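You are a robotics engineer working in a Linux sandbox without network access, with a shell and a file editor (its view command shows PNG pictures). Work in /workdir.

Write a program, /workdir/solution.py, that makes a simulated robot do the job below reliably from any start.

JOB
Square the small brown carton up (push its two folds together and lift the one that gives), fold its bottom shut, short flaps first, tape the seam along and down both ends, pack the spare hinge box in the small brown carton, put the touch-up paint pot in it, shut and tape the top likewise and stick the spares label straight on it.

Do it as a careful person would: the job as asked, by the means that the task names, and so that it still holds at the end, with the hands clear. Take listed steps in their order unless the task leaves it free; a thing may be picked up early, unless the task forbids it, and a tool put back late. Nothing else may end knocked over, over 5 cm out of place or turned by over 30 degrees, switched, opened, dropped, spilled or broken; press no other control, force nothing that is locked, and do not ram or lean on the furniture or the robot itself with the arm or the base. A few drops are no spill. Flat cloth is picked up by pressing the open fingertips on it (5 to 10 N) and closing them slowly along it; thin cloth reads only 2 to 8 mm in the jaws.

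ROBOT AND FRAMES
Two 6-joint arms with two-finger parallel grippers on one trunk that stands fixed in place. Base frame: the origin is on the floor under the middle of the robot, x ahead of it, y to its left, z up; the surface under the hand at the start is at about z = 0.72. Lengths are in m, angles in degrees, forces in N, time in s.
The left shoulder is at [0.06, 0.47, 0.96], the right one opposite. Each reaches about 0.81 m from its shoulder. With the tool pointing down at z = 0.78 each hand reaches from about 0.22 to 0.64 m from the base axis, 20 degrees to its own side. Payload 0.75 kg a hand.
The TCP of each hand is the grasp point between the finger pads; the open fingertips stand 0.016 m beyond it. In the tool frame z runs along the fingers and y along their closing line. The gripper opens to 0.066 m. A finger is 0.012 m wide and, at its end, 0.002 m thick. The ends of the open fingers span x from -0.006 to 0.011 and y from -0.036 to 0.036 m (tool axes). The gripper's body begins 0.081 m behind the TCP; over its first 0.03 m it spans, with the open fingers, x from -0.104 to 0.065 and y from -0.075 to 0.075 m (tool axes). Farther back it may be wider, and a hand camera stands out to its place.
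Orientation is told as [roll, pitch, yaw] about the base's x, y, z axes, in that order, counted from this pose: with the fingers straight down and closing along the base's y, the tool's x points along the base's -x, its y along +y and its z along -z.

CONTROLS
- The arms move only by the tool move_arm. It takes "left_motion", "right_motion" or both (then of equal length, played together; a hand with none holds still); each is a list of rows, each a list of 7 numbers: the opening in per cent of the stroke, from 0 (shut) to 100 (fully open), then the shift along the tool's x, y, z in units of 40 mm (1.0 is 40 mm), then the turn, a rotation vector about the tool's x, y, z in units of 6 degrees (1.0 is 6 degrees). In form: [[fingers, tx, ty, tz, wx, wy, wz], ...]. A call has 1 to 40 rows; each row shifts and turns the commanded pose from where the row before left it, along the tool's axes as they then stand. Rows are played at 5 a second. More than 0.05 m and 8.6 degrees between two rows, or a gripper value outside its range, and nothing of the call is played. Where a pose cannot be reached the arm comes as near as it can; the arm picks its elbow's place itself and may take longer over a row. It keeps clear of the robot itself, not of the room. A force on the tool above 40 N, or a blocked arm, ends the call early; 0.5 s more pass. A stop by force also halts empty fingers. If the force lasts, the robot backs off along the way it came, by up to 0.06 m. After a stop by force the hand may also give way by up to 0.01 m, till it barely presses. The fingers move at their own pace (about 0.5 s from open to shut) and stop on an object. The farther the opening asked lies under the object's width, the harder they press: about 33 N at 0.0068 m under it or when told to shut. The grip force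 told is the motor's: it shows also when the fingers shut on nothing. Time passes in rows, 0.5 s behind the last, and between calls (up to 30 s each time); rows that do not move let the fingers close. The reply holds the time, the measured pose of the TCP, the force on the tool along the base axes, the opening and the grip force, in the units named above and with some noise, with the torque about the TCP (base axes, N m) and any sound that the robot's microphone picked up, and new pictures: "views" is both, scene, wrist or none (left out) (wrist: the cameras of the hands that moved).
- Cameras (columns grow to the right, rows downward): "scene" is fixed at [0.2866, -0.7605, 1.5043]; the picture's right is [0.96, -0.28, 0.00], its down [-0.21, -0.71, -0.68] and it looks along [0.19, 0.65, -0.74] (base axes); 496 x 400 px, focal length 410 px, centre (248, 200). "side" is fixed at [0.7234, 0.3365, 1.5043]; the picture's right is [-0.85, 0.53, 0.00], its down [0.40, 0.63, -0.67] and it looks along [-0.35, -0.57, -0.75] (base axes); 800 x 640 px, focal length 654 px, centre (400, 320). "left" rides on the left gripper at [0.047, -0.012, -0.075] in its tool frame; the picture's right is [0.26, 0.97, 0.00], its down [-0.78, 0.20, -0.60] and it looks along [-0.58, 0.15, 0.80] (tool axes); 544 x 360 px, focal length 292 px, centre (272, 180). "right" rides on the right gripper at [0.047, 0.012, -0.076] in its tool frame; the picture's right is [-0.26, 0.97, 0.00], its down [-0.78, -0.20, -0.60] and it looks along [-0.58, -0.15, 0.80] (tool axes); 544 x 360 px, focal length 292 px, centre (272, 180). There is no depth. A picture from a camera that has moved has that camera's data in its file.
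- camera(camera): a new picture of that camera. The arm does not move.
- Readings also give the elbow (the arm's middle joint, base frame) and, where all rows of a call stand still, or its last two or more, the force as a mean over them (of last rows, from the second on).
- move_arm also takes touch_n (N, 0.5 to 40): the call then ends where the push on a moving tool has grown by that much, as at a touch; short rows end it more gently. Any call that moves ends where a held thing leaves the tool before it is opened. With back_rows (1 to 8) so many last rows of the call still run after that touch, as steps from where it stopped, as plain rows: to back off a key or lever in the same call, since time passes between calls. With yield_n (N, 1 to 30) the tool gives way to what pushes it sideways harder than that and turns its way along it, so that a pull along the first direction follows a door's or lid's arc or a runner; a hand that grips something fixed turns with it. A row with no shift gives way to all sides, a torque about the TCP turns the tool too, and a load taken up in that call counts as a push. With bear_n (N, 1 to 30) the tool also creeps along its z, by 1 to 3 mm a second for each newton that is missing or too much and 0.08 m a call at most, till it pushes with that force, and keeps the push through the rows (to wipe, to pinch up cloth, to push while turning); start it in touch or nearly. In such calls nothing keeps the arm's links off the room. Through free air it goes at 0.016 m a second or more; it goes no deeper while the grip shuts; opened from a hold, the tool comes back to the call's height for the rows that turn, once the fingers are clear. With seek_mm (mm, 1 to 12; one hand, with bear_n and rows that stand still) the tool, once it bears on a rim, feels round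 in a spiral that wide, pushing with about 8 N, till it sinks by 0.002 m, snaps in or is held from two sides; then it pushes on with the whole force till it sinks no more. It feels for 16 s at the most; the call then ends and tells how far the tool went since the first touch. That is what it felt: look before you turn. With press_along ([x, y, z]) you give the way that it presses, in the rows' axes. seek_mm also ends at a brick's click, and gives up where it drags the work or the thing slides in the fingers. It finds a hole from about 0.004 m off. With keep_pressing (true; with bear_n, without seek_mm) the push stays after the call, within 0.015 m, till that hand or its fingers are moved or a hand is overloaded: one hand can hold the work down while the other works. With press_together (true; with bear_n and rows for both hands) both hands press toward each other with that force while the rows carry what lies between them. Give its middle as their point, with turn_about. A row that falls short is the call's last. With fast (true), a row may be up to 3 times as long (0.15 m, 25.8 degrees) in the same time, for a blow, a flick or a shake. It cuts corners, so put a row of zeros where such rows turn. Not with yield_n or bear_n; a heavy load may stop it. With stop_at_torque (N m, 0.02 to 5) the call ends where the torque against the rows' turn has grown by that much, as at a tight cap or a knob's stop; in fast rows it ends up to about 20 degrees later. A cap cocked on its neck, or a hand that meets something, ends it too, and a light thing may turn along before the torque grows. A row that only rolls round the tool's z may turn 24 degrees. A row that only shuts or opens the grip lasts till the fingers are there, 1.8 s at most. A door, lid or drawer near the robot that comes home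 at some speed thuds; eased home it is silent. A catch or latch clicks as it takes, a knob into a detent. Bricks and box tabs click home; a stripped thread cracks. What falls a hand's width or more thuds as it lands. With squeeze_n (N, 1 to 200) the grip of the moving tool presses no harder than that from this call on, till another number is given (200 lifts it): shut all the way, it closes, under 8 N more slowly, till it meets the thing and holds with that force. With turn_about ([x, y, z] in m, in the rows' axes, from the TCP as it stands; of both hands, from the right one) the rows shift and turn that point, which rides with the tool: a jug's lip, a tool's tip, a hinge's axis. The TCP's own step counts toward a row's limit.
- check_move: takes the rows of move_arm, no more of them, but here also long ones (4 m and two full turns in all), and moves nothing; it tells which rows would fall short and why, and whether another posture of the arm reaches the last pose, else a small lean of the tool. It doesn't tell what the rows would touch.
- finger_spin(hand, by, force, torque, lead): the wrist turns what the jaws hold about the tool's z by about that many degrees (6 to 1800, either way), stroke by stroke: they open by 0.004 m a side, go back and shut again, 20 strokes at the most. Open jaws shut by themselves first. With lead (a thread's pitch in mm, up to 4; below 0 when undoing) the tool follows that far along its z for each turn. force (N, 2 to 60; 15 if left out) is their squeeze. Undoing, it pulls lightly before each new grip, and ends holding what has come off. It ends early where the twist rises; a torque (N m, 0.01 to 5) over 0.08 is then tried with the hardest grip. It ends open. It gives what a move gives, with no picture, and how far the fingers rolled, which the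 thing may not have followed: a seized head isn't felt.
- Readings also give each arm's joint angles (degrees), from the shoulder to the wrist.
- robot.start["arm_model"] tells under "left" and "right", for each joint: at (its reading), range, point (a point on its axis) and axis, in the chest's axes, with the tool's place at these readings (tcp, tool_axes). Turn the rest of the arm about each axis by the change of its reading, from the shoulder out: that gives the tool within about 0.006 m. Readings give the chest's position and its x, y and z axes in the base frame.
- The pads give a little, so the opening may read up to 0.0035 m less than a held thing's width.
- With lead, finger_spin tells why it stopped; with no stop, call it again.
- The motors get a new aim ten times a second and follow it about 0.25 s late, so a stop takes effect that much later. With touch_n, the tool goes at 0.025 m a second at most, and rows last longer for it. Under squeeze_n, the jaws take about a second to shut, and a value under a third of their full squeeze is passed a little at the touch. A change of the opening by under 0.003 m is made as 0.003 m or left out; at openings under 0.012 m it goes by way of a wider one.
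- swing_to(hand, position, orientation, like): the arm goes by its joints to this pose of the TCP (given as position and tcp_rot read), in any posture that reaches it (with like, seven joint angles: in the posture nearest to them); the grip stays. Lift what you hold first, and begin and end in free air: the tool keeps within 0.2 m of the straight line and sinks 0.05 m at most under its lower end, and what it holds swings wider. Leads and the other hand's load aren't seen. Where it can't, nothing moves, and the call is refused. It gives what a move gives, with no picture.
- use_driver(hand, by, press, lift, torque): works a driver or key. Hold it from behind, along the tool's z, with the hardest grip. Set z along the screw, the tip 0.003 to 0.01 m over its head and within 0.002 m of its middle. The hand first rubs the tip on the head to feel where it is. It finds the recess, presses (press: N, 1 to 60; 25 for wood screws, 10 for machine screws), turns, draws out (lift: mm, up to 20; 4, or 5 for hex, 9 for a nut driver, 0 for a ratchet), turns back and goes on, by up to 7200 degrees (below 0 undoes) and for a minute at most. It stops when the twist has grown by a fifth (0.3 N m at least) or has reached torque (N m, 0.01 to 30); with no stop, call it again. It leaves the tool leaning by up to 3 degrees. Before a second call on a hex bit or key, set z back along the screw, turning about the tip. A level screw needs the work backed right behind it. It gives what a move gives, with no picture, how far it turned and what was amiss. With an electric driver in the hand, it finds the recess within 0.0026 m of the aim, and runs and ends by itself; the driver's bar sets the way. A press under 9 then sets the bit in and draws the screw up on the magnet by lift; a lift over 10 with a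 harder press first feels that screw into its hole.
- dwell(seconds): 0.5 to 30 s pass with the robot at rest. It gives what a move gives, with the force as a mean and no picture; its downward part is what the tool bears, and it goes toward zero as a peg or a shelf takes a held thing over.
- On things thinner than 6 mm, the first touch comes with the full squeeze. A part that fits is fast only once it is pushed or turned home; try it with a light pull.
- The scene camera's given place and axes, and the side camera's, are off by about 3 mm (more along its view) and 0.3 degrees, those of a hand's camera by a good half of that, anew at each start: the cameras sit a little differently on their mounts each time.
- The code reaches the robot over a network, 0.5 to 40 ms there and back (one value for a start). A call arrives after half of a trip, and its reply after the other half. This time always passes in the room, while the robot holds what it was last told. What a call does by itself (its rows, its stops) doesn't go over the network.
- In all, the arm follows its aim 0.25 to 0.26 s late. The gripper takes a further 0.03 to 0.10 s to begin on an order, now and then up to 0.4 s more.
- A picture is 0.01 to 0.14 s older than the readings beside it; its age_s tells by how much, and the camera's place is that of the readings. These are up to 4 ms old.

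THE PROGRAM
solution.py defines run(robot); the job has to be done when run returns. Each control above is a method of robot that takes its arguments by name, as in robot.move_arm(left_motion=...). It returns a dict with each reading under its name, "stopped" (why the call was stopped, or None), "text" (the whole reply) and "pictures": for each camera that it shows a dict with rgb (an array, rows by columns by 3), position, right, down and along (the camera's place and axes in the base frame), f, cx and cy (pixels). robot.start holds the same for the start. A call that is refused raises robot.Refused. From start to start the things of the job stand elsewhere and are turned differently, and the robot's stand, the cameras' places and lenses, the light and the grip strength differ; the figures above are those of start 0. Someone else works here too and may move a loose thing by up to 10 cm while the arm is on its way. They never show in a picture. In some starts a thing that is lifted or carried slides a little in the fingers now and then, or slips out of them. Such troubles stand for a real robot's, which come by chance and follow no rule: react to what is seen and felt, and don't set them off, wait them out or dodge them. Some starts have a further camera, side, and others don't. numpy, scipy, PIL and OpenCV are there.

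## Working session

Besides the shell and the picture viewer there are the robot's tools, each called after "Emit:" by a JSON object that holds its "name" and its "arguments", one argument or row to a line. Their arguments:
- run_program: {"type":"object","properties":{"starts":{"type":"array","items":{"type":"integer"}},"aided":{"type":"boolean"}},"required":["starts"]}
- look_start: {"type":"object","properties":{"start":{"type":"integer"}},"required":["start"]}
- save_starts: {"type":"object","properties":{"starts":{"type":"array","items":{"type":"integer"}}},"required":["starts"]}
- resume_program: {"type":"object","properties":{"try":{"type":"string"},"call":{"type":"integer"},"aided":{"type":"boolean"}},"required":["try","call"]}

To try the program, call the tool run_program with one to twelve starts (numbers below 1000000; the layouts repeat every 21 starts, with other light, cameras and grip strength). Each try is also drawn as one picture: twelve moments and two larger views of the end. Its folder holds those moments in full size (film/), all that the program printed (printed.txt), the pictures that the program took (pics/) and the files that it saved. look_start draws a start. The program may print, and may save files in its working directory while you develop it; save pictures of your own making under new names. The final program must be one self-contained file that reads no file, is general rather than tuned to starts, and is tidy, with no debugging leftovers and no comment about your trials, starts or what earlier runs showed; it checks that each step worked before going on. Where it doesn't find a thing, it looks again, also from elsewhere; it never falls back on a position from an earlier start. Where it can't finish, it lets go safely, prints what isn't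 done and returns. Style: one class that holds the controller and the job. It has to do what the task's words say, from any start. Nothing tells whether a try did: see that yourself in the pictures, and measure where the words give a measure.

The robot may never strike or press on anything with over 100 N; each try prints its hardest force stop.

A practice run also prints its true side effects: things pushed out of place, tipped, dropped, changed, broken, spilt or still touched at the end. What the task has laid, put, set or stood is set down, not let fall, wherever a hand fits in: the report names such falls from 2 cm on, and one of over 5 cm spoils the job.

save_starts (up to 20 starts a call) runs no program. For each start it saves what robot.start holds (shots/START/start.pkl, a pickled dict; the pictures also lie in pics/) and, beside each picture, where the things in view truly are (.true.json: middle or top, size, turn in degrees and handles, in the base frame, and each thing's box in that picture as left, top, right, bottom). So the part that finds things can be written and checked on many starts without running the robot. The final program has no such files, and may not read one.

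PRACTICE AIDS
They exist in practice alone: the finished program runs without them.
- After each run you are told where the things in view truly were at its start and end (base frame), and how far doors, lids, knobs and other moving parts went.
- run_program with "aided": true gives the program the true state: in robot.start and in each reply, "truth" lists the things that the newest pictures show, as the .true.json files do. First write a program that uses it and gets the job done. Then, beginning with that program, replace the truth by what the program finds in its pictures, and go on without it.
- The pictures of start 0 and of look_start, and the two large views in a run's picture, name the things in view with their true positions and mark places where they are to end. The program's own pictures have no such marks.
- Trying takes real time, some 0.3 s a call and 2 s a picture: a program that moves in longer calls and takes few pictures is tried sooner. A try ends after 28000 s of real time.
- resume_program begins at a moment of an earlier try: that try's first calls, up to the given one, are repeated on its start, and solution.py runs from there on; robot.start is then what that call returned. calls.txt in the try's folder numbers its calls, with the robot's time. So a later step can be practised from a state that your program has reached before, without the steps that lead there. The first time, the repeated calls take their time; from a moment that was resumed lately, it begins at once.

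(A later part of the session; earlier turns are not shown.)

```bash
cd /workdir && cat src/a_geom.py src/b_cam.py src/c_body.py src/d_shapes.py
```

```text
"""Make up, pack, tape and label the small brown carton with two arms."""
import itertools

import cv2
import numpy as np
from scipy import ndimage
from scipy.optimize import least_squares
from scipy.spatial.transform import Rotation

HANDS = ('left', 'right')
X, Y, Z = np.eye(3)
TABLE = 0.72


# ---------------------------------------------------------------- geometry

def vec(*a):
    return np.array(a, float)


def norm(v):
    return float(np.linalg.norm(v))


def unit(v):
    v = np.asarray(v, float)
    return v / np.linalg.norm(v)


def cosd(a):
    return np.cos(np.radians(a))


def sind(a):
    return np.sin(np.radians(a))


def wrap(a, period=360.0):
    return (a + period / 2) % period - period / 2


def heading(v):
    return float(np.degrees(np.arctan2(v[1], v[0])))


def rotvec(v):
    """Rotation matrix of a rotation vector in radians."""
    return cv2.Rodrigues(np.asarray(v, float))[0]


def rot(axis, degrees):
    return rotvec(axis * (np.radians(degrees) / norm(axis)))


def log_rot(R):
    return Rotation.from_matrix(R).as_rotvec()


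def angle_between(Ra, Rb):
    return float(np.degrees(np.arccos(np.clip((np.sum(Ra * Rb) - 1) / 2, -1, 1))))


def frame(z, x=None, y=None):
    """Axes with the given z, and x or y as near to the given direction as can be."""
    z = unit(z)
    if y is None:
        x = unit(np.asarray(x, float) - z * np.dot(x, z))
        return np.column_stack([x, np.cross(z, x), z])
    y = unit(np.asarray(y, float) - z * np.dot(y, z))
    return np.column_stack([np.cross(y, z), y, z])


# -------------------------------------------------------------------- arms

DOWN = np.diag([-1.0, 1.0, -1.0])
SHOULDER = {'left': vec(0.06, 0.47, 0.96), 'right': vec(0.06, -0.47, 0.96)}
JOINT_SIGN = {'left': vec(-1, 1, 1, -1, 1, -1), 'right': vec(1, 1, 1, 1, 1, 1)}
JOINT_LOW = vec(-175, -104, 2, -175, -105, -175)
JOINT_HIGH = vec(175, 70, 178, 175, 126, 175)
UPPER_ARM = vec(0.0595, 0, 0.3)
FOREARM = 0.3
WRIST_TO_TCP = 0.1998
TIP = 0.016
CAMERA_MOUNT = {
    'left': (vec(0.0468, -0.0124, -0.0753), frame([-0.577, 0.153, 0.802], x=[0.256, 0.967, 0])),
    'right': (vec(0.0468, 0.0124, -0.0757), frame([-0.577, -0.153, 0.802], x=[-0.256, 0.967, 0])),
}


def links(hand, q, error=None):
    """TCP, tool axes, elbow and wrist at the joint readings q.

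    error: joint offsets (degrees), shift (mm) and tilt (degrees) of the arm's foot, link lengths (mm).
    """
    shoulder, upper, forearm, R = SHOULDER[hand], UPPER_ARM, FOREARM, np.eye(3)
    if error is not None:
        q = q + error[:6]
        shoulder = shoulder + error[6:9] * 1e-3
        R = rotvec(np.radians([error[9], error[10], 0]))
        upper, forearm = upper + vec(error[11], 0, error[12]) * 1e-3, forearm + error[13] * 1e-3
    q = np.asarray(q, float) * JOINT_SIGN[hand]
    R = R @ rot(Z, q[0]) @ rot(Y, q[1])
    elbow = shoulder + R @ upper
    R = R @ rot(Y, q[2])
    wrist = elbow + R[:, 2] * forearm
    R = R @ rot(Z, q[3]) @ rot(Y, q[4]) @ rot(Z, q[5])
    return wrist + R[:, 2] * WRIST_TO_TCP, R, elbow, wrist


def fk(hand, q, error=None):
    return links(hand, q, error)[:2]


def corrected(hand, q, error, p, R):
    """The true pose of something on the tool that the motors read as (p, R)."""
    (p_read, R_read), (p_true, R_true) = fk(hand, q), fk(hand, q, error)
    turn = R_true @ R_read.T
    return p_true + turn @ (p - p_read), turn @ R


def ik_all(hand, p, R):
    """Both wrist postures for a pose (elbow up); none where it is out of reach."""
    w = p - R[:, 2] * WRIST_TO_TCP - SHOULDER[hand]
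    upper = norm(UPPER_ARM)
    lean = np.degrees(np.arctan2(UPPER_ARM[0], UPPER_ARM[2]))
    c = (w @ w - upper ** 2 - FOREARM ** 2) / (2 * upper * FOREARM)
    if abs(c) > 1:
        return []
    bend = np.degrees(np.arccos(c))
    q1, q3 = heading(w), bend + lean
    q2 = np.degrees(np.arctan2(np.hypot(w[0], w[1]), w[2])
                    - np.arctan2(FOREARM * sind(bend), upper + FOREARM * cosd(bend))) - lean
    M = (rot(Z, q1) @ rot(Y, q2 + q3)).T @ R
    q5 = np.degrees(np.arccos(np.clip(M[2, 2], -1, 1)))
    q4, q6 = heading(M[:, 2]), heading([-M[2, 0], M[2, 1]])
    return [vec(q1, q2, q3, q4, q5, q6) * JOINT_SIGN[hand],
            vec(q1, q2, q3, wrap(q4 + 180), -q5, wrap(q6 + 180)) * JOINT_SIGN[hand]]


def ik(hand, p, R, near, error):
    """The joint readings, in the posture nearest to near, that truly bring the tool to a pose; or None."""
    aim_p, aim_R, q = p, R, near + error[:6]
    for _ in range(3):
        choices = ik_all(hand, aim_p, aim_R)
        if not choices:
            return None
        q = min(choices, key=lambda c: np.abs(c - q).sum())
        got_p, got_R = fk(hand, q - error[:6], error)
        aim_p, aim_R = aim_p + p - got_p, R @ got_R.T @ aim_R
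    return q - error[:6]


def joint_torques(hand, q, force, point):
    """The torques with which the joints exert a force at a point given in the tool's axes."""
    def place(angles):
        p, R = fk(hand, angles)
        return p + R @ point
    here = place(q)
    return np.array([(place(q + e * 0.01) - here) @ force for e in np.eye(6)]) / np.radians(0.01)


def joint_margin(q):
    return min((q - JOINT_LOW).min(), (JOINT_HIGH - q).min())


# ----------------------------------------------------------------- cameras

# Where the open fingers lie in the right hand's picture, in units of the focal length from its centre.
FINGER_SHADOWS = [[(-0.3, -0.19), (-0.26, -0.06), (-0.4, 0.9), (-1.3, 0.9), (-1.3, 0.3)],
                  [(0.27, -0.36), (1.3, -0.3), (1.3, 0.9), (0.85, 0.9), (0.27, -0.2)]]


def project(view, points):
    """Pixel coordinates (pixel centres at whole numbers) of base-frame points."""
    d = (np.asarray(points, float) - view['p']) @ view['R']
    return d[..., :2] / np.maximum(d[..., 2:], 1e-3) * view['f'] + view['c']


def rays(view, pixels):
    d = (np.asarray(pixels, float) - view['c']) / view['f']
    return np.concatenate([d, np.ones_like(d[..., :1])], -1) @ view['R'].T


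def on_level(view, pixels, z):
    """Where the rays through these pixels meet the height z."""
    d = rays(view, pixels)
    return view['p'] + d * (z - view['p'][2]) / np.minimum(d[..., 2:], -1e-3)


def make_view(name, picture, q=None):
    """A picture with its camera's data, the joint readings and the mask of what the fingers leave free."""
    rgb = np.ascontiguousarray(picture['rgb'])
    view = dict(name=name, rgb=rgb, q=q, f=picture['f'], c=vec(picture['cx'], picture['cy']) - 0.5,
                p0=np.array(picture['position'], float), R0=frame(picture['along'], x=picture['right']),
                free=np.ones(rgb.shape[:2], np.uint8))
    view['p'], view['R'] = view['p0'], view['R0']
    if name in HANDS:
        mirror = vec(1 if name == 'right' else -1, 1)
        for shadow in FINGER_SHADOWS:
            cv2.fillPoly(view['free'], [np.int32(np.array(shadow) * mirror * view['f'] + view['c'])], 0)
    return view


def camera_pose(view, error):
    """A camera's true pose, given its mounting error and, for a hand's camera, the arm's errors."""
    p, R = view['p0'], view['R0']
    if view['q'] is not None:
        p, R = corrected(view['name'], view['q'], error[6:], p, R)
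    return p + R @ error[:3] * 1e-3, R @ rotvec(np.radians(error[3:6]))


def features(view):
    if 'features' not in view:
        grey = cv2.cvtColor(view['rgb'], cv2.COLOR_RGB2GRAY)
        grey = cv2.createCLAHE(2.0, (4, 4)).apply(cv2.GaussianBlur(grey, (0, 0), 0.6))
        sift = cv2.SIFT_create(1500, contrastThreshold=0.02, enable_precise_upscale=True)
        points, descriptors = sift.detectAndCompute(grey, view['free'])
        if descriptors is None:
            points, descriptors = [], np.zeros((0, 128), np.float32)
        view['features'] = (np.array([k.pt for k in points]).reshape(-1, 2),
                            np.sqrt(descriptors / (descriptors.sum(1, keepdims=True) + 1e-6)))
    return view['features']


def epipolar_error(a, b, da, db):
    """How far, in pixels, rays da from view a and db from view b miss each other."""
    base = b['p'] - a['p']
    na, nb = np.cross(base, da), np.cross(base, db)
    spread = (np.sum((na @ b['R'][:, :2]) ** 2, -1) / b['f'] ** 2
              + np.sum((nb @ a['R'][:, :2]) ** 2, -1) / a['f'] ** 2)
    return np.sum(na * db, -1) / np.sqrt(spread + 1e-18)


def match(a, b, gate):
    """Pixel pairs that look alike in two views and lie within gate pixels of each other's epipolar line."""
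    (pa, fa), (pb, fb) = features(a), features(b)
    if min(len(pa), len(pb)) < 3:
        return pa[:0], pb[:0]
    distance = np.sqrt(np.maximum(2 - 2 * fa @ fb.T, 0))
    best = distance.argmin(1)
    two = np.partition(distance, 1, axis=1)[:, :2]
    keep = (distance.argmin(0)[best] == np.arange(len(pa))) & (two[:, 0] < 0.85 * two[:, 1]) & (two[:, 0] < 0.5)
    pa, pb = pa[keep], pb[best[keep]]
    keep = np.abs(epipolar_error(a, b, rays(a, pa), rays(b, pb))) < gate
    return pa[keep], pb[keep]


def triangulate(a, b, pa, pb):
    da, db = rays(a, pa), rays(b, pb)
    n = np.cross(da, db)
    base, area = b['p'] - a['p'], np.sum(n * n, -1) + 1e-12
    ta, tb = np.sum(np.cross(base, db) * n, -1) / area, np.sum(np.cross(base, da) * n, -1) / area
    return (a['p'] + da * ta[:, None] + b['p'] + db * tb[:, None]) / 2, np.minimum(ta, tb)




# ------------------------------------------------------------------ clearance

def hand_balls(opening):
    """Balls (x, y, z, radius) in the tool's axes that cover the gripper."""
    balls = [(0.047, 0, -0.08, 0.028), (-0.07, 0, -0.135, 0.048), (0, 0, -0.15, 0.045), (0, 0, -0.2, 0.05),
             (0, 0, -0.095, 0.035)]
    for side in (1, -1):
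        y = side * opening / 2
        balls += [(0, y + side * 0.002, 0.011, 0.006), (0, y + side * 0.007, -0.008, 0.013),
                  (0, y + side * 0.014, -0.04, 0.024), (0, side * 0.05, -0.09, 0.035)]
    return np.array(balls)


def arm_balls(hand, q, error, on_tool):
    p, R, elbow, wrist = links(hand, q, error)
    forearm = [(*(wrist + (elbow - wrist) * k), 0.048) for k in (0.25, 0.5, 0.75, 1.0)]
    return np.vstack([np.column_stack([p + on_tool[:, :3] @ R.T, on_tool[:, 3]]), forearm])


def block(centre, size, yaw=0.0):
    """An obstacle: its middle, its half sizes and its axes."""
    return np.asarray(centre, float), np.asarray(size, float) / 2, rot(Z, yaw)


def gap_to_blocks(balls, blocks):
    gap = 1.0
    for centre, half, R in blocks:
        d = np.abs((balls[:, :3] - centre) @ R) - half
        gap = min(gap, (np.linalg.norm(np.maximum(d, 0), axis=1) + np.minimum(d.max(1), 0) - balls[:, 3]).min())
    return gap


def gap_between(a, b):
    return (np.linalg.norm(a[:, None, :3] - b[None, :, :3], axis=2) - a[:, None, 3] - b[None, :, 3]).min()


# The table, the robot's plinth, its two arm columns and the mast between them.
FIXTURES = [block((0.5, 0, TABLE - 0.5), (3, 3, 1)), block((-0.025, 0, 0.73), (0.4, 1.3, 0.2)),
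            block((0.06, 0.47, 0.9), (0.11, 0.11, 0.2)), block((0.06, -0.47, 0.9), (0.11, 0.11, 0.2)),
            block((-0.21, 0, 1.2), (0.08, 0.08, 0.9))]


# ------------------------------------------------------------------ the carton

# A place on the table is (x, y, heading). The lying carton's is the middle of the wall that it lies on,
# heading from its bottom to its top; the standing carton's is its middle, heading along its seam.
LONG, SHORT, WALL, CARD, FLAP = 0.24, 0.17, 0.101, 0.0035, 0.085
# How high the walls reach when the carton stands on its open flaps, and on its shut bottom.
HIGH_RIM, LOW_RIM = 0.1865, 0.103
# Folding the first long flap pushes the carton this far to the left.
DRAGGED = 0.016


def axes(place):
    a = vec(cosd(place[2]), sind(place[2]), 0)
    return a, np.cross(Z, a)


def at(place, along=0.0, across=0.0, height=0.0):
    a, b = axes(place)
    return vec(place[0], place[1], TABLE + height) + a * along + b * across


def moved(place, along=0.0, across=0.0):
    return vec(*at(place, along, across)[:2], place[2])


def tube_panels(middle, R, shear, flaps):
    """The carton's walls and flaps as (corner, side, side), in the middle of the card's thickness.

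    R's x runs along the tube, its y along the first long wall, its z from that wall's middle into the tube.
    flaps: for both ends, how far each wall's flap is folded in.
    """
    slant = vec(0, -cosd(shear), sind(shear)) * SHORT
    corners = [Y * LONG / 2, -Y * LONG / 2, -Y * LONG / 2 + slant, Y * LONG / 2 + slant]
    panels = []
    for k in range(4):
        start, side = corners[k], corners[(k + 1) % 4] - corners[k]
        run = unit(side)
        out = np.cross(X, run)
        start = start + out * CARD / 2
        panels.append((start - X * WALL / 2, side, X * WALL))
        for end, folds in zip((-1, 1), flaps):
            hinge = start + run * 0.001 + X * end * (WALL / 2 - CARD * (k % 2))
            panels.append((hinge, side - run * 0.002, (X * end * cosd(folds[k]) - out * sind(folds[k])) * FLAP))
    panels = np.array(panels) @ R.T
    panels[:, 0] += middle
    return panels


def lying_panels(place, shear):
    return tube_panels(at(place, height=CARD), rot(Z, place[2]), shear, np.zeros((2, 4)))


def standing_panels(place, rim, flaps, shear=90.0):
    """flaps: how far the upper ones are folded in; the right, near, left and far one."""
    a, b = axes(place)
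    middle = at(place, SHORT / 2 * cosd(shear), -SHORT / 2 * sind(shear), rim - WALL / 2)
    return tube_panels(middle, frame(b, x=Z), shear, (np.full(4, 90.0 if rim < WALL + FLAP / 2 else 0.0), flaps))


def balls_on(panels, radius=0.002):
    """Small balls all over some panels."""
    grid = np.array([(1, u, v) for u in np.linspace(0, 1, 6) for v in (0, 0.5, 1)])
    points = (grid @ panels).reshape(-1, 3)
    return np.column_stack([points, np.full(len(points), radius)])


# ------------------------------------------------------------------ hand poses

def fingertip(point, R, x=0.0, y=0.0):
    """The pose that puts the fingers' end, at (x, y) in the tool's axes, on a point."""
    return point - R @ vec(x, y, TIP), R


def leaning(toward, tilt):
    """Tool axes for a hand that points down and leans toward a side, its camera on that side."""
    return frame(-Z * cosd(tilt) - unit(toward) * sind(tilt), x=toward)


def shifted(pose, step):
    return pose[0] + step, pose[1]


def backed(pose, by):
    return shifted(pose, -pose[1][:, 2] * by)


def both(poses, change, *arguments):
    return {hand: change(pose, *arguments) for hand, pose in poses.items()}


def ways(*stops):
    """Each hand's list of poses, from a list of {hand: pose}."""
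    return {hand: [stop[hand] for stop in stops] for hand in stops[0]}


def places_between(start, end, n):
    return [start + (end - start) * k / n for k in range(n + 1)]


def balls_at(pose, opening=0.066):
    return placed_balls(pose, hand_balls(opening))


# The other things as blocks (middle, size) in the axes of their places.
BULK = {
    'box': [((0, 0, 0.021), (0.085, 0.052, 0.042))],
    'pot': [((0, 0, 0.028), (0.05, 0.05, 0.056))],
    'gun': [((0.036, 0.009, 0.029), (0.1, 0.108, 0.058)), ((0.115, -0.035, 0.029), (0.08, 0.055, 0.058)),
            ((-0.085, -0.018, 0.025), (0.137, 0.022, 0.05))],
    'feeder': [((0, 0.0264, 0.0375), (0.12, 0.118, 0.075)), ((0, -0.045, 0.075), (0.076, 0.026, 0.004))],
    'leaflet': [((0, 0.0125 * k, 0.033 + 0.066 * k), (0.42, 0.193 - 0.025 * k, 0.066)) for k in range(4)],
}


# The tape gun's axes: x from its handle toward its roller, y toward its roll, z up as it lies.
GUN_HEIGHT = 0.029
ROLLER, ROLLER_RADIUS = vec(0.141, -0.05, 0), 0.013
GUN_GRASP = vec(-0.048, -0.018, 0), frame([sind(40), 0, -cosd(40)], y=-Y)
GUN_BALLS = np.array([(0.036, 0.009, 0, 0.06), (0.141, -0.05, 0, 0.03), (0.1, -0.03, 0, 0.03),
                      (-0.13, -0.018, 0, 0.025), (-0.06, -0.018, 0, 0.025)])
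NOTHING = np.zeros((0, 4))


def compose(outer, inner):
    return outer[0] + outer[1] @ inner[0], outer[1] @ inner[1]


def inverse(pose):
    return -pose[1].T @ pose[0], pose[1].T


def placed_balls(pose, balls):
    return np.column_stack([pose[0] + balls[:, :3] @ pose[1].T, balls[:, 3]])


def gun_at(place, along, height, slope):
    """The gun's pose with its roller over the seam, its body rising by slope degrees from the near end."""
    a = axes(place)[0]
    x, y = a * cosd(slope) - Z * sind(slope), a * sind(slope) + Z * cosd(slope)
    R = np.column_stack([x, y, np.cross(x, y)])
    return at(place, along, 0, height) - R @ ROLLER, R
```

```bash
cd /workdir && cat src/m_ctl.py src/n_find.py
```

```text
# ------------------------------------------------------------ the controller

# Spread of the unknowns: camera mount (mm, degrees), then the arm's errors as links() takes them.
ARM_SPREAD = vec(*[1.7] * 3, *[0.17] * 3, 1.2, 0.6, 0.8, 3, 2, 3, 3, 3, 2, 0.25, 0.25, 1.5, 1.5, 1.5)
ERROR_SPREAD = {'left': ARM_SPREAD, 'right': ARM_SPREAD, 'scene': vec(3, 3, 6, 0.3, 0.3, 0.3)}
# The joints come to rest this far from their aim: always the same way (sag), and against their motion.
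SAG = {'left': vec(0, 0.45, 0.15, 0, 0.1, 0), 'right': vec(0, 0.45, 0.15, 0, 0.1, 0)}
STIFFNESS = vec(1.3, 3.2, 3.2, 1.0, 1.0, 0.19)
FRICTION = vec(0.03, 0.65, 0.5, 0.35, 0.22, 0.18)
SURVEY = {
    'left': [(63, 16, 94, -14, 58, 2), (64, 10, 81, -21, 83, -8), (22, 40, 45, 23, 110, -53),
             (29, -16, 104, 4, 72, -68), (-4, 1, 122, 79, 85, 6), (-2, 22, 83, 75, 94, 41),
             (53, 2, 106, 4, 30, 128), (52, 12, 98, 0, 72, 40)],
    'right': [(43, -15, 108, -2, 70, 91), (31, -16, 138, 48, 33, 27), (-25, 27, 75, 72, 105, 56),
              (-49, -15, 124, 61, 102, 10), (31, 47, 40, -5, 109, -29), (54, -3, 114, -55, 94, -40),
              (-17, -33, 121, 2, 68, -97), (0, -8, 112, 0, 78, -5)],
}
PARK = vec(15, -25, 100, 0, 90, 0)
OPEN, SHUT = 100.0, 0.0
SLACK = {hand: np.zeros(3) for hand in HANDS}


class Job:
    """Controller and job. Poses are true poses (p, R) in the base frame; the arms' errors are calibrated out."""

    def __init__(self, robot):
        self.robot = robot
        self.reply = robot.start
        self.error = {name: np.zeros(len(spread)) for name, spread in ERROR_SPREAD.items()}
        self.grip = {hand: OPEN for hand in HANDS}
        self.command, self.goal, self.trim, self.way, self.press = {}, {}, {}, {}, {}
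        self.load = {hand: (0.0, np.zeros(3)) for hand in HANDS}
        self.carried = {hand: NOTHING for hand in HANDS}
        self.point = {hand: Z * TIP for hand in HANDS}
        self.blocks, self.things, self.held = {}, {}, {}
        for hand in HANDS:
            self.start_from_reading(hand)

    # ----- readings

    def call(self, control, **arguments):
        reply = getattr(self.robot, control)(**arguments)
        if 'left_position' in reply:
            self.reply = reply
        return reply

    def joints(self, hand):
        return np.delete(np.array(self.reply[hand + '_joint angles'], float), 2)

    def read_pose(self, hand):
        turn = Rotation.from_euler('xyz', self.reply[hand + '_tcp_rot'], degrees=True).as_matrix()
        return np.array(self.reply[hand + '_position'], float), turn @ DOWN

    def pose(self, hand):
        """Where the tool truly is."""
        return corrected(hand, self.joints(hand), self.error[hand][6:], *self.read_pose(hand))

    def aim(self, hand):
        """Where the tool was last sent."""
        return fk(hand, self.goal[hand], self.error[hand][6:])

    def opening(self, hand):
        return self.reply[hand + '_opening']

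    def force(self, hand):
        return np.array(self.reply[hand + '_wrist_force'], float)

    def start_from_reading(self, hand):
        self.command[hand] = self.read_pose(hand)
        self.goal[hand] = self.joints(hand)
        self.trim[hand] = np.zeros(6)
        self.way[hand] = np.zeros(6)
        self.press[hand] = np.zeros(3)

    # ----- motion

    def solve(self, hand, pose, near=None):
        q = ik(hand, pose[0], pose[1], self.goal[hand] if near is None else near, self.error[hand][6:])
        if q is None or joint_margin(q) < 1:
            raise RuntimeError(f'the {hand} hand cannot reach {np.round(pose[0], 3)} {q if q is None else q.round()}')
        return q

    def room(self, hand, q, poses):
        """How freely, in degrees, the joints go from q through these poses; below 0 where they cannot."""
        now, room = fk(hand, q, self.error[hand][6:]), joint_margin(q)
        for pose in poses:
            for between in self.line(now, pose, self.steps(now, pose, 1.0)):
                new = ik(hand, *between, q, self.error[hand][6:])
                if new is None:
                    return -99
                room, q = min(room, joint_margin(new), 60 - np.abs(new - q).max()), new
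            now = pose
        return room

    def posture(self, hand, poses):
        """Joint readings for the first pose, in a wrist posture that lasts through the others."""
        choices = [ik(hand, *poses[0], q, self.error[hand][6:]) for q in ik_all(hand, *poses[0])]
        choices = [(self.room(hand, q, poses[1:]), q) for q in choices if q is not None]
        if not choices or max(room for room, q in choices) < 1:
            raise RuntimeError(f'the {hand} hand cannot reach {np.round(poses[0][0], 3)} {[(round(r), q.round()) for r, q in choices]}')
        return max(choices, key=lambda c: min(c[0], 15) - np.abs(c[1] - self.goal[hand]).max() / 30)[1]

    @staticmethod
    def line(a, b, n):
        turn = log_rot(a[1].T @ b[1])
        return [(a[0] + (b[0] - a[0]) * k / n, a[1] @ rotvec(turn * k / n)) for k in range(1, n + 1)]

    @staticmethod
    def steps(a, b, speed):
        """How many rows the way from pose a to pose b takes; at speed 1 a row is 30 mm or 6.5 degrees."""
        return max(1, int(np.ceil(max(norm(b[0] - a[0]) / 0.03, angle_between(a[1], b[1]) / 6.5) / speed - 1e-3)))

    def by_joints(self, hand, q_from, q_to, speed=1.0):
        poses = [fk(hand, q_from + (q_to - q_from) * k / 8) for k in range(9)]
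        pace = max(max(norm(b[0] - a[0]) / 0.03, angle_between(a[1], b[1]) / 6.5) for a, b in zip(poses, poses[1:]))
        n = max(1, int(np.ceil(max(pace * 8, np.abs(q_to - q_from).max() / 10) / speed)))
        return [q_from + (q_to - q_from) * k / n for k in range(1, n + 1)]

    def by_lines(self, stops, speed=1.0):
        """Joint rows along straight lines through the poses of stops {hand: poses}, the hands in step."""
        rows = {hand: [] for hand in stops}
        now = {hand: self.aim(hand) for hand in stops}
        for leg in range(max(len(poses) for poses in stops.values())):
            to = {hand: poses[min(leg, len(poses) - 1)] for hand, poses in stops.items()}
            n = max(self.steps(now[hand], to[hand], speed) for hand in stops)
            for hand in stops:
                for pose in self.line(now[hand], to[hand], n):
                    last = rows[hand][-1] if rows[hand] else self.goal[hand]
                    q = self.solve(hand, pose, last)
                    if np.abs(q - last).max() > 75:
                        raise RuntimeError(f'the {hand} wrist would flip over at {np.round(pose[0], 3)}')
                    rows[hand].append(q)
            now = to
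        return rows

    def lead(self, hand, q, press):
        """How far the soft joints must be aimed ahead to bear their load and to press (N, tool axes)."""
        weight, centre = self.load[hand]
        torques = np.zeros(6)
        if weight:
            torques += joint_torques(hand, q, Z * weight, centre)
        if press.any():
            torques += joint_torques(hand, q, fk(hand, q)[1] @ press, self.point[hand])
        return torques / STIFFNESS - SAG[hand] + self.trim[hand]

    def play(self, rows, grip=None, press=None, rest=0, gradually=False, **options):
        """Plays joint rows {hand: [q]}, aiming ahead of sag and friction. Tells whether they all ran.

        press {hand: force in the tool's axes} is reached over the first rows and lasts till it is changed.
        grip {hand: per cent} is asked for at once, or gradually over the rows.
        """
        before, grip_before = dict(self.press), dict(self.grip)
        self.grip.update(grip or {})
        self.press.update(press or {})
        count = max(len(qs) for qs in rows.values()) + rest
        motions, states = {}, {}
        for hand, qs in rows.items():
            (p0, R0), q0, way = self.command[hand], self.goal[hand], self.way[hand]
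            motions[hand], states[hand] = [], []
            for k, q in enumerate(list(qs) + [qs[-1] if len(qs) else q0] * (count - len(qs))):
                way = np.clip(way + (q - q0) / 0.3, -1, 1)
                force = before[hand] + (self.press[hand] - before[hand]) * min(1, (k + 1) / min(count, 4))
                p, R = fk(hand, q + self.lead(hand, q, force) + FRICTION * way) if len(qs) else (p0, R0)
                shift, turn = R0.T @ (p - p0), np.degrees(log_rot(R0.T @ R))
                shift, turn = shift * min(1, 0.049 / (norm(shift) + 1e-9)), turn * min(1, 8.5 / (norm(turn) + 1e-9))
                fingers = np.interp(k + 1, [0, len(qs) if gradually else 1], [grip_before[hand], self.grip[hand]])
                motions[hand].append([float(fingers), *(shift / 0.04).tolist(), *(turn / 6).tolist()])
                p0, R0, q0 = p0 + R0 @ shift, R0 @ rotvec(np.radians(turn)), q
                states[hand].append(((p0, R0), q0, way))
        for first in range(0, count, 40):
            last = min(first + 40, count) - 1
            for hand in rows:
                self.command[hand], self.goal[hand], self.way[hand] = states[hand][last]
            reply = self.call('move_arm', **{hand + '_motion': motions[hand][first:last + 1] for hand in rows},
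                              **options)
            if reply['stopped'] or 'out of reach' in reply['text']:
                for hand in HANDS if reply['stopped'] else rows:
                    self.start_from_reading(hand)
                return False
        return True

    def move(self, speed=1.0, left=None, right=None, push=None, **options):
        """Moves one hand or both along straight lines; each is given a pose or a list of poses.

        push {hand: force in the base's axes} is what the hands press with from now on.
        """
        stops = {hand: way if isinstance(way, list) else [way]
                 for hand, way in zip(HANDS, (left, right)) if way is not None}
        for hand in push or {}:
            stops.setdefault(hand, [self.aim(hand)])
        press = {hand: stops[hand][-1][1].T @ force for hand, force in (push or {}).items()}
        return self.play(self.by_lines(stops, speed), press=press, **options)

    def shift(self, hand, step, speed=1.0, **options):
        p, R = self.aim(hand)
        return self.move(speed, **{hand: (p + step, R)}, **options)

    def swing(self, left=None, right=None, speed=1.0, **options):
        """Moves one hand or both by their joints, in free air: to joint readings, to a pose,
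        or to the first of a list of poses that are to follow."""
        rows = {}
        for hand, to in zip(HANDS, (left, right)):
            if to is not None:
                self.trim[hand] = np.zeros(6)
                q = to if isinstance(to, np.ndarray) else self.posture(hand, to if isinstance(to, list) else [to])
                rows[hand] = self.by_joints(hand, self.goal[hand], q, speed)
        return self.play(rows, **options)

    def balls(self, hand, q):
        return arm_balls(hand, q, self.error[hand][6:], np.vstack([hand_balls(0.066), self.carried[hand]]))

    def obstacles(self, *but):
        return [one for name, blocks in self.blocks.items() if name not in but for one in blocks]

    def clearance(self, hand, q, other=None):
        """The least gap between this arm at joint readings q and the room, the things and the other arm."""
        other_hand = HANDS[hand == 'left']
        balls = self.balls(hand, q)
        return min(gap_to_blocks(balls, FIXTURES + self.obstacles()),
                   gap_between(balls, self.balls(other_hand, self.goal[other_hand] if other is None else other)))

    def route(self, hand, q_to):
        """Joint readings by way of which the arm gets to q_to with room to spare; or None."""
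        q_from = self.goal[hand]
        ends = [(q, self.clearance(hand, q)) for q in (q_from, q_to)]

        def free(a, b):
            n = int(np.abs(b - a).max() / 4) + 2
            for k in sorted(range(1, n), key=lambda k: k % 4):
                q = a + (b - a) * k / n
                need = min([0.03] + [gap - 0.004 + 0.001 * np.abs(q - end).max() for end, gap in ends])
                if self.clearance(hand, q) < need:
                    return False
            return True

        def raised(q, by):
            return np.clip(q + vec(-0.4 * by * np.sign(q[0]), -by, 0, 0, 0, 0), JOINT_LOW + 2, JOINT_HIGH - 2)

        detours = [[]] + [[raised((q_from + q_to) / 2, by)] for by in (10, 20, 35)]
        detours += [[raised(q_from, by), raised(q_to, by)] for by in (10, 20, 35, 50)]
        detours += [[vec(*PARK[:3], *q_from[3:]), vec(*PARK[:3], *q_to[3:])],
                    [raised(q_from, 20), vec(*PARK[:3], *q_from[3:]), vec(*PARK[:3], *q_to[3:]), raised(q_to, 20)]]
        random = np.random.default_rng(0)
        detours += [[raised(q + random.normal(size=6) * vec(12, 8, 15, 25, 25, 25), 20) for q in (q_from, q_to)]
                    for _ in range(150)]
        for way in detours:
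            stops = [q_from]
            for q in way + [q_to]:
                a = stops[-1]
                if a[4] * q[4] < 0:  # the wrist passes its straight posture with the other joints at rest
                    middle = a + (q - a) * a[4] / (a[4] - q[4])
                    stops += [middle + vec(0, 0, 0, 0, bend * np.sign(a[4]), 0) for bend in (14, -18)]
                stops.append(q)
            if all(free(a, b) for a, b in zip(stops, stops[1:])):
                return stops
        return None

    def travel(self, left=None, right=None, speed=1.2, **options):
        """Like swing, but round whatever is in the way; one arm after the other."""
        targets = {hand: to if isinstance(to, np.ndarray) else self.posture(hand, to if isinstance(to, list) else [to])
                   for hand, to in zip(HANDS, (left, right)) if to is not None}
        grip = options.pop('grip', {})
        for hand in sorted(targets, key=lambda hand: -self.clearance(hand, targets[hand])):
            stops = self.route(hand, targets[hand])
            if stops is None:
                raise RuntimeError(f'the {hand} arm finds no free way')
            self.trim[hand] = np.zeros(6)
            rows = []
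            for a, b in zip(stops, stops[1:]):
                rows += list(np.linspace(a, b, 5)[1:]) if a[4] * b[4] < 0 else self.by_joints(hand, a, b, speed)
            if not self.play({hand: rows}, grip={hand: grip.get(hand, self.grip[hand])}, **options):
                raise RuntimeError(f'the {hand} arm was stopped on its way')

    def settle(self, *hands, within=0.0015):
        """Makes up for what the soft joints lag behind their goal. For use in free air."""
        for _ in range(3):
            off = [hand for hand in hands if norm(self.pose(hand)[0] - self.aim(hand)[0]) > within
                   or angle_between(self.pose(hand)[1], self.aim(hand)[1]) > 1.0]
            if not off:
                break
            for hand in off:
                lag = np.clip(self.goal[hand] - self.joints(hand), -2, 2)
                lag[np.abs(lag) < 0.08] = 0
                self.trim[hand] = np.clip(self.trim[hand] + 0.9 * lag, -2, 2)
                self.way[hand] = np.clip(self.way[hand] + lag / 0.3, -1, 1)
            self.play({hand: [self.goal[hand]] for hand in off}, rest=1)

    def fingers(self, left=None, right=None, **options):
        grip = {hand: value for hand, value in zip(HANDS, (left, right)) if value is not None}
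        self.play({hand: [] for hand in grip}, grip=grip, rest=3, **options)

    def let_go(self, *hands):
        self.fingers(**{hand: OPEN for hand in hands})
        self.move(0.7, **{hand: backed(self.aim(hand), 0.06) for hand in hands})

    def withdraw(self, *hands):
        """Takes hands up and out of the way."""
        self.travel(**{hand: vec(*PARK[:3], *self.goal[hand][3:]) for hand in hands})

    # ----- cameras

    def placed(self, view):
        view['p'], view['R'] = camera_pose(view, self.error[view['name']])
        return view

    def look(self, name):
        picture = self.call('camera', camera=name)['pictures'][name]
        return self.placed(make_view(name, picture, self.joints(name) if name in HANDS else None))

    def survey(self):
        """Pictures of the table from many postures of both arms."""
        views = []
        for k, (left, right) in enumerate(zip(SURVEY['left'], SURVEY['right'])):
            self.swing(vec(*left), vec(*right), speed=1.2, rest=2)
            views += [self.look(hand) for hand in HANDS]
            if k == 3:
                views.append(self.look('scene'))
        return views

    def calibrate(self, views, extra=None):
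        """Finds the errors of the arms and cameras that make the pictures agree with each other.

        extra() may give further residuals, in units of their spread, that depend on the views' poses.
        """
        names = list(ERROR_SPREAD)
        spread = np.concatenate([ERROR_SPREAD[name] for name in names])
        cuts = np.cumsum([len(ERROR_SPREAD[name]) for name in names])[:-1]
        pairs = [(a, b, *match(a, b, 6 if extra else 50)) for a, b in itertools.combinations(views, 2)]
        pairs = [pair for pair in pairs if len(pair[2]) >= 6]

        def residuals(x):
            self.error = dict(zip(names, np.split(x, cuts)))
            for view in views:
                self.placed(view)
            misses = [epipolar_error(a, b, rays(a, pa), rays(b, pb)) for a, b, pa, pb in pairs]
            return np.concatenate(misses + [extra() if extra else []])

        x = np.concatenate([self.error[name] for name in names])
        for scale in (1, 1) if extra else (20, 10, 5, 2.5, 1.5, 1, 1):
            r = residuals(x)
            jacobian = np.array([(residuals(x + e * 1e-3) - r) / 1e-3 for e in np.eye(len(x))]).T
            step = np.zeros(len(x))
            for _ in range(8):
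                weight = 1 / (1 + ((r + jacobian @ step) / scale) ** 2) ** 2 / max(scale, 1.5) ** 2
                step = -np.linalg.solve(jacobian.T @ (jacobian * weight[:, None]) + np.diag(spread ** -2.0),
                                        jacobian.T @ (weight * r) + x / spread ** 2)
            x = x + step
        return int(np.sum(np.abs(residuals(x)) < 1.5))

    # ----- finding things

    def vantage(self, hand, eye, target):
        """Joint readings that put the hand's camera at eye, looking at target; or None."""
        mount, turn = CAMERA_MOUNT[hand]
        choices = []
        for roll in range(0, 360, 15):
            R = frame(target - eye, x=rot(Z, roll) @ X) @ turn.T
            choices += [q for q in ik_all(hand, eye - R @ mount, R)
                        if joint_margin(q) > 6 and q[2] > 55 and abs(q[4]) > 15]
        choices.sort(key=lambda q: abs(q[3]) + abs(q[5]) / 2 + 60 * (q[4] < 0))
        return next((q for q in choices if self.clearance(hand, q) > 0.04), None)

    def look_at(self, target, eyes):
        """Pictures of a point: eyes {hand: [where its camera goes, from the point]}, and the scene camera's."""
        views = []
        for k in range(max(len(offsets) for offsets in eyes.values())):
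            hands = []
            for hand, offsets in eyes.items():
                q = self.vantage(hand, target + offsets[k], target) if k < len(offsets) else None
                if q is not None:
                    self.travel(**{hand: q}, grip={hand: OPEN}, rest=2)
                    hands.append(hand)
            views += [self.look(name) for name in hands + ['scene'] * (k == 0)]
        return views

    def carton_views(self, hands):
        """Pictures of the carton from two places with one free hand, or from one place with each of two."""
        target = at(self.place, 0, -0.06 * cosd(self.shear) if self.lying else 0, self.height() * 0.6)
        eyes = {'left': [vec(-0.1, 0.26, 0.34), vec(0.13, 0.3, 0.27)],
                'right': [vec(-0.1, -0.26, 0.34), vec(0.13, -0.24, 0.3)]}
        return self.look_at(target, {hand: eyes[hand][:3 - len(hands)] for hand in hands})

    def find(self, name, hand):
        """Looks for a thing from above where it was last seen."""
        target, side = at(self.things[name], height=0.03), 1 if hand == 'left' else -1
        if not self.see_thing(name, self.look_at(target, {hand: [vec(-0.1, 0, 0.3), vec(-0.02, side * 0.16, 0.27)]})):
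            raise RuntimeError(f'the {name} is not to be seen')

    def height(self):
        """The height of the carton's highest edge above the table."""
        if self.lying:
            return SHORT * sind(self.shear) + 2 * CARD
        return self.rim + CARD + FLAP * max(0.0, cosd(self.flaps).max())

    def note_carton(self):
        """Enters the carton among the obstacles."""
        height = self.height()
        if self.lying:
            skew = SHORT * cosd(self.shear)
            middle, size = at(self.place, 0, -skew / 2, height / 2), (WALL + 2 * FLAP, LONG + abs(skew), height)
        else:
            middle, size = at(self.place, 0, 0, height / 2), (LONG + 2 * CARD, SHORT + 2 * CARD, height)
        self.blocks['carton'] = [block(middle, size, self.place[2])]

    def note(self, name, place):
        """Enters a thing's place, and the thing among the obstacles."""
        self.things[name] = place
        self.blocks[name] = [block(at(place, *middle), size, place[2]) for middle, size in BULK[name]]

    def gap(self, balls):
        """The least gap between some balls and the robot's stand or the things, the carton aside."""
        return gap_to_blocks(np.vstack(balls), FIXTURES[1:] + self.obstacles('carton'))

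    def roomiest(self, best, bulk, xs, ys, headings):
        """The place near the best one, give or take xs, ys and headings, where the balls bulk(place) have room."""
        def merit(place):
            gaps = [min(self.gap([balls]), 0.02) for balls in bulk(place)]
            return min(gaps) + 0.3 * np.mean(gaps) - 0.04 * norm((place - best) * vec(1, 1, 0.003))
        return max((best + step for step in itertools.product(xs, ys, headings)), key=merit)
```

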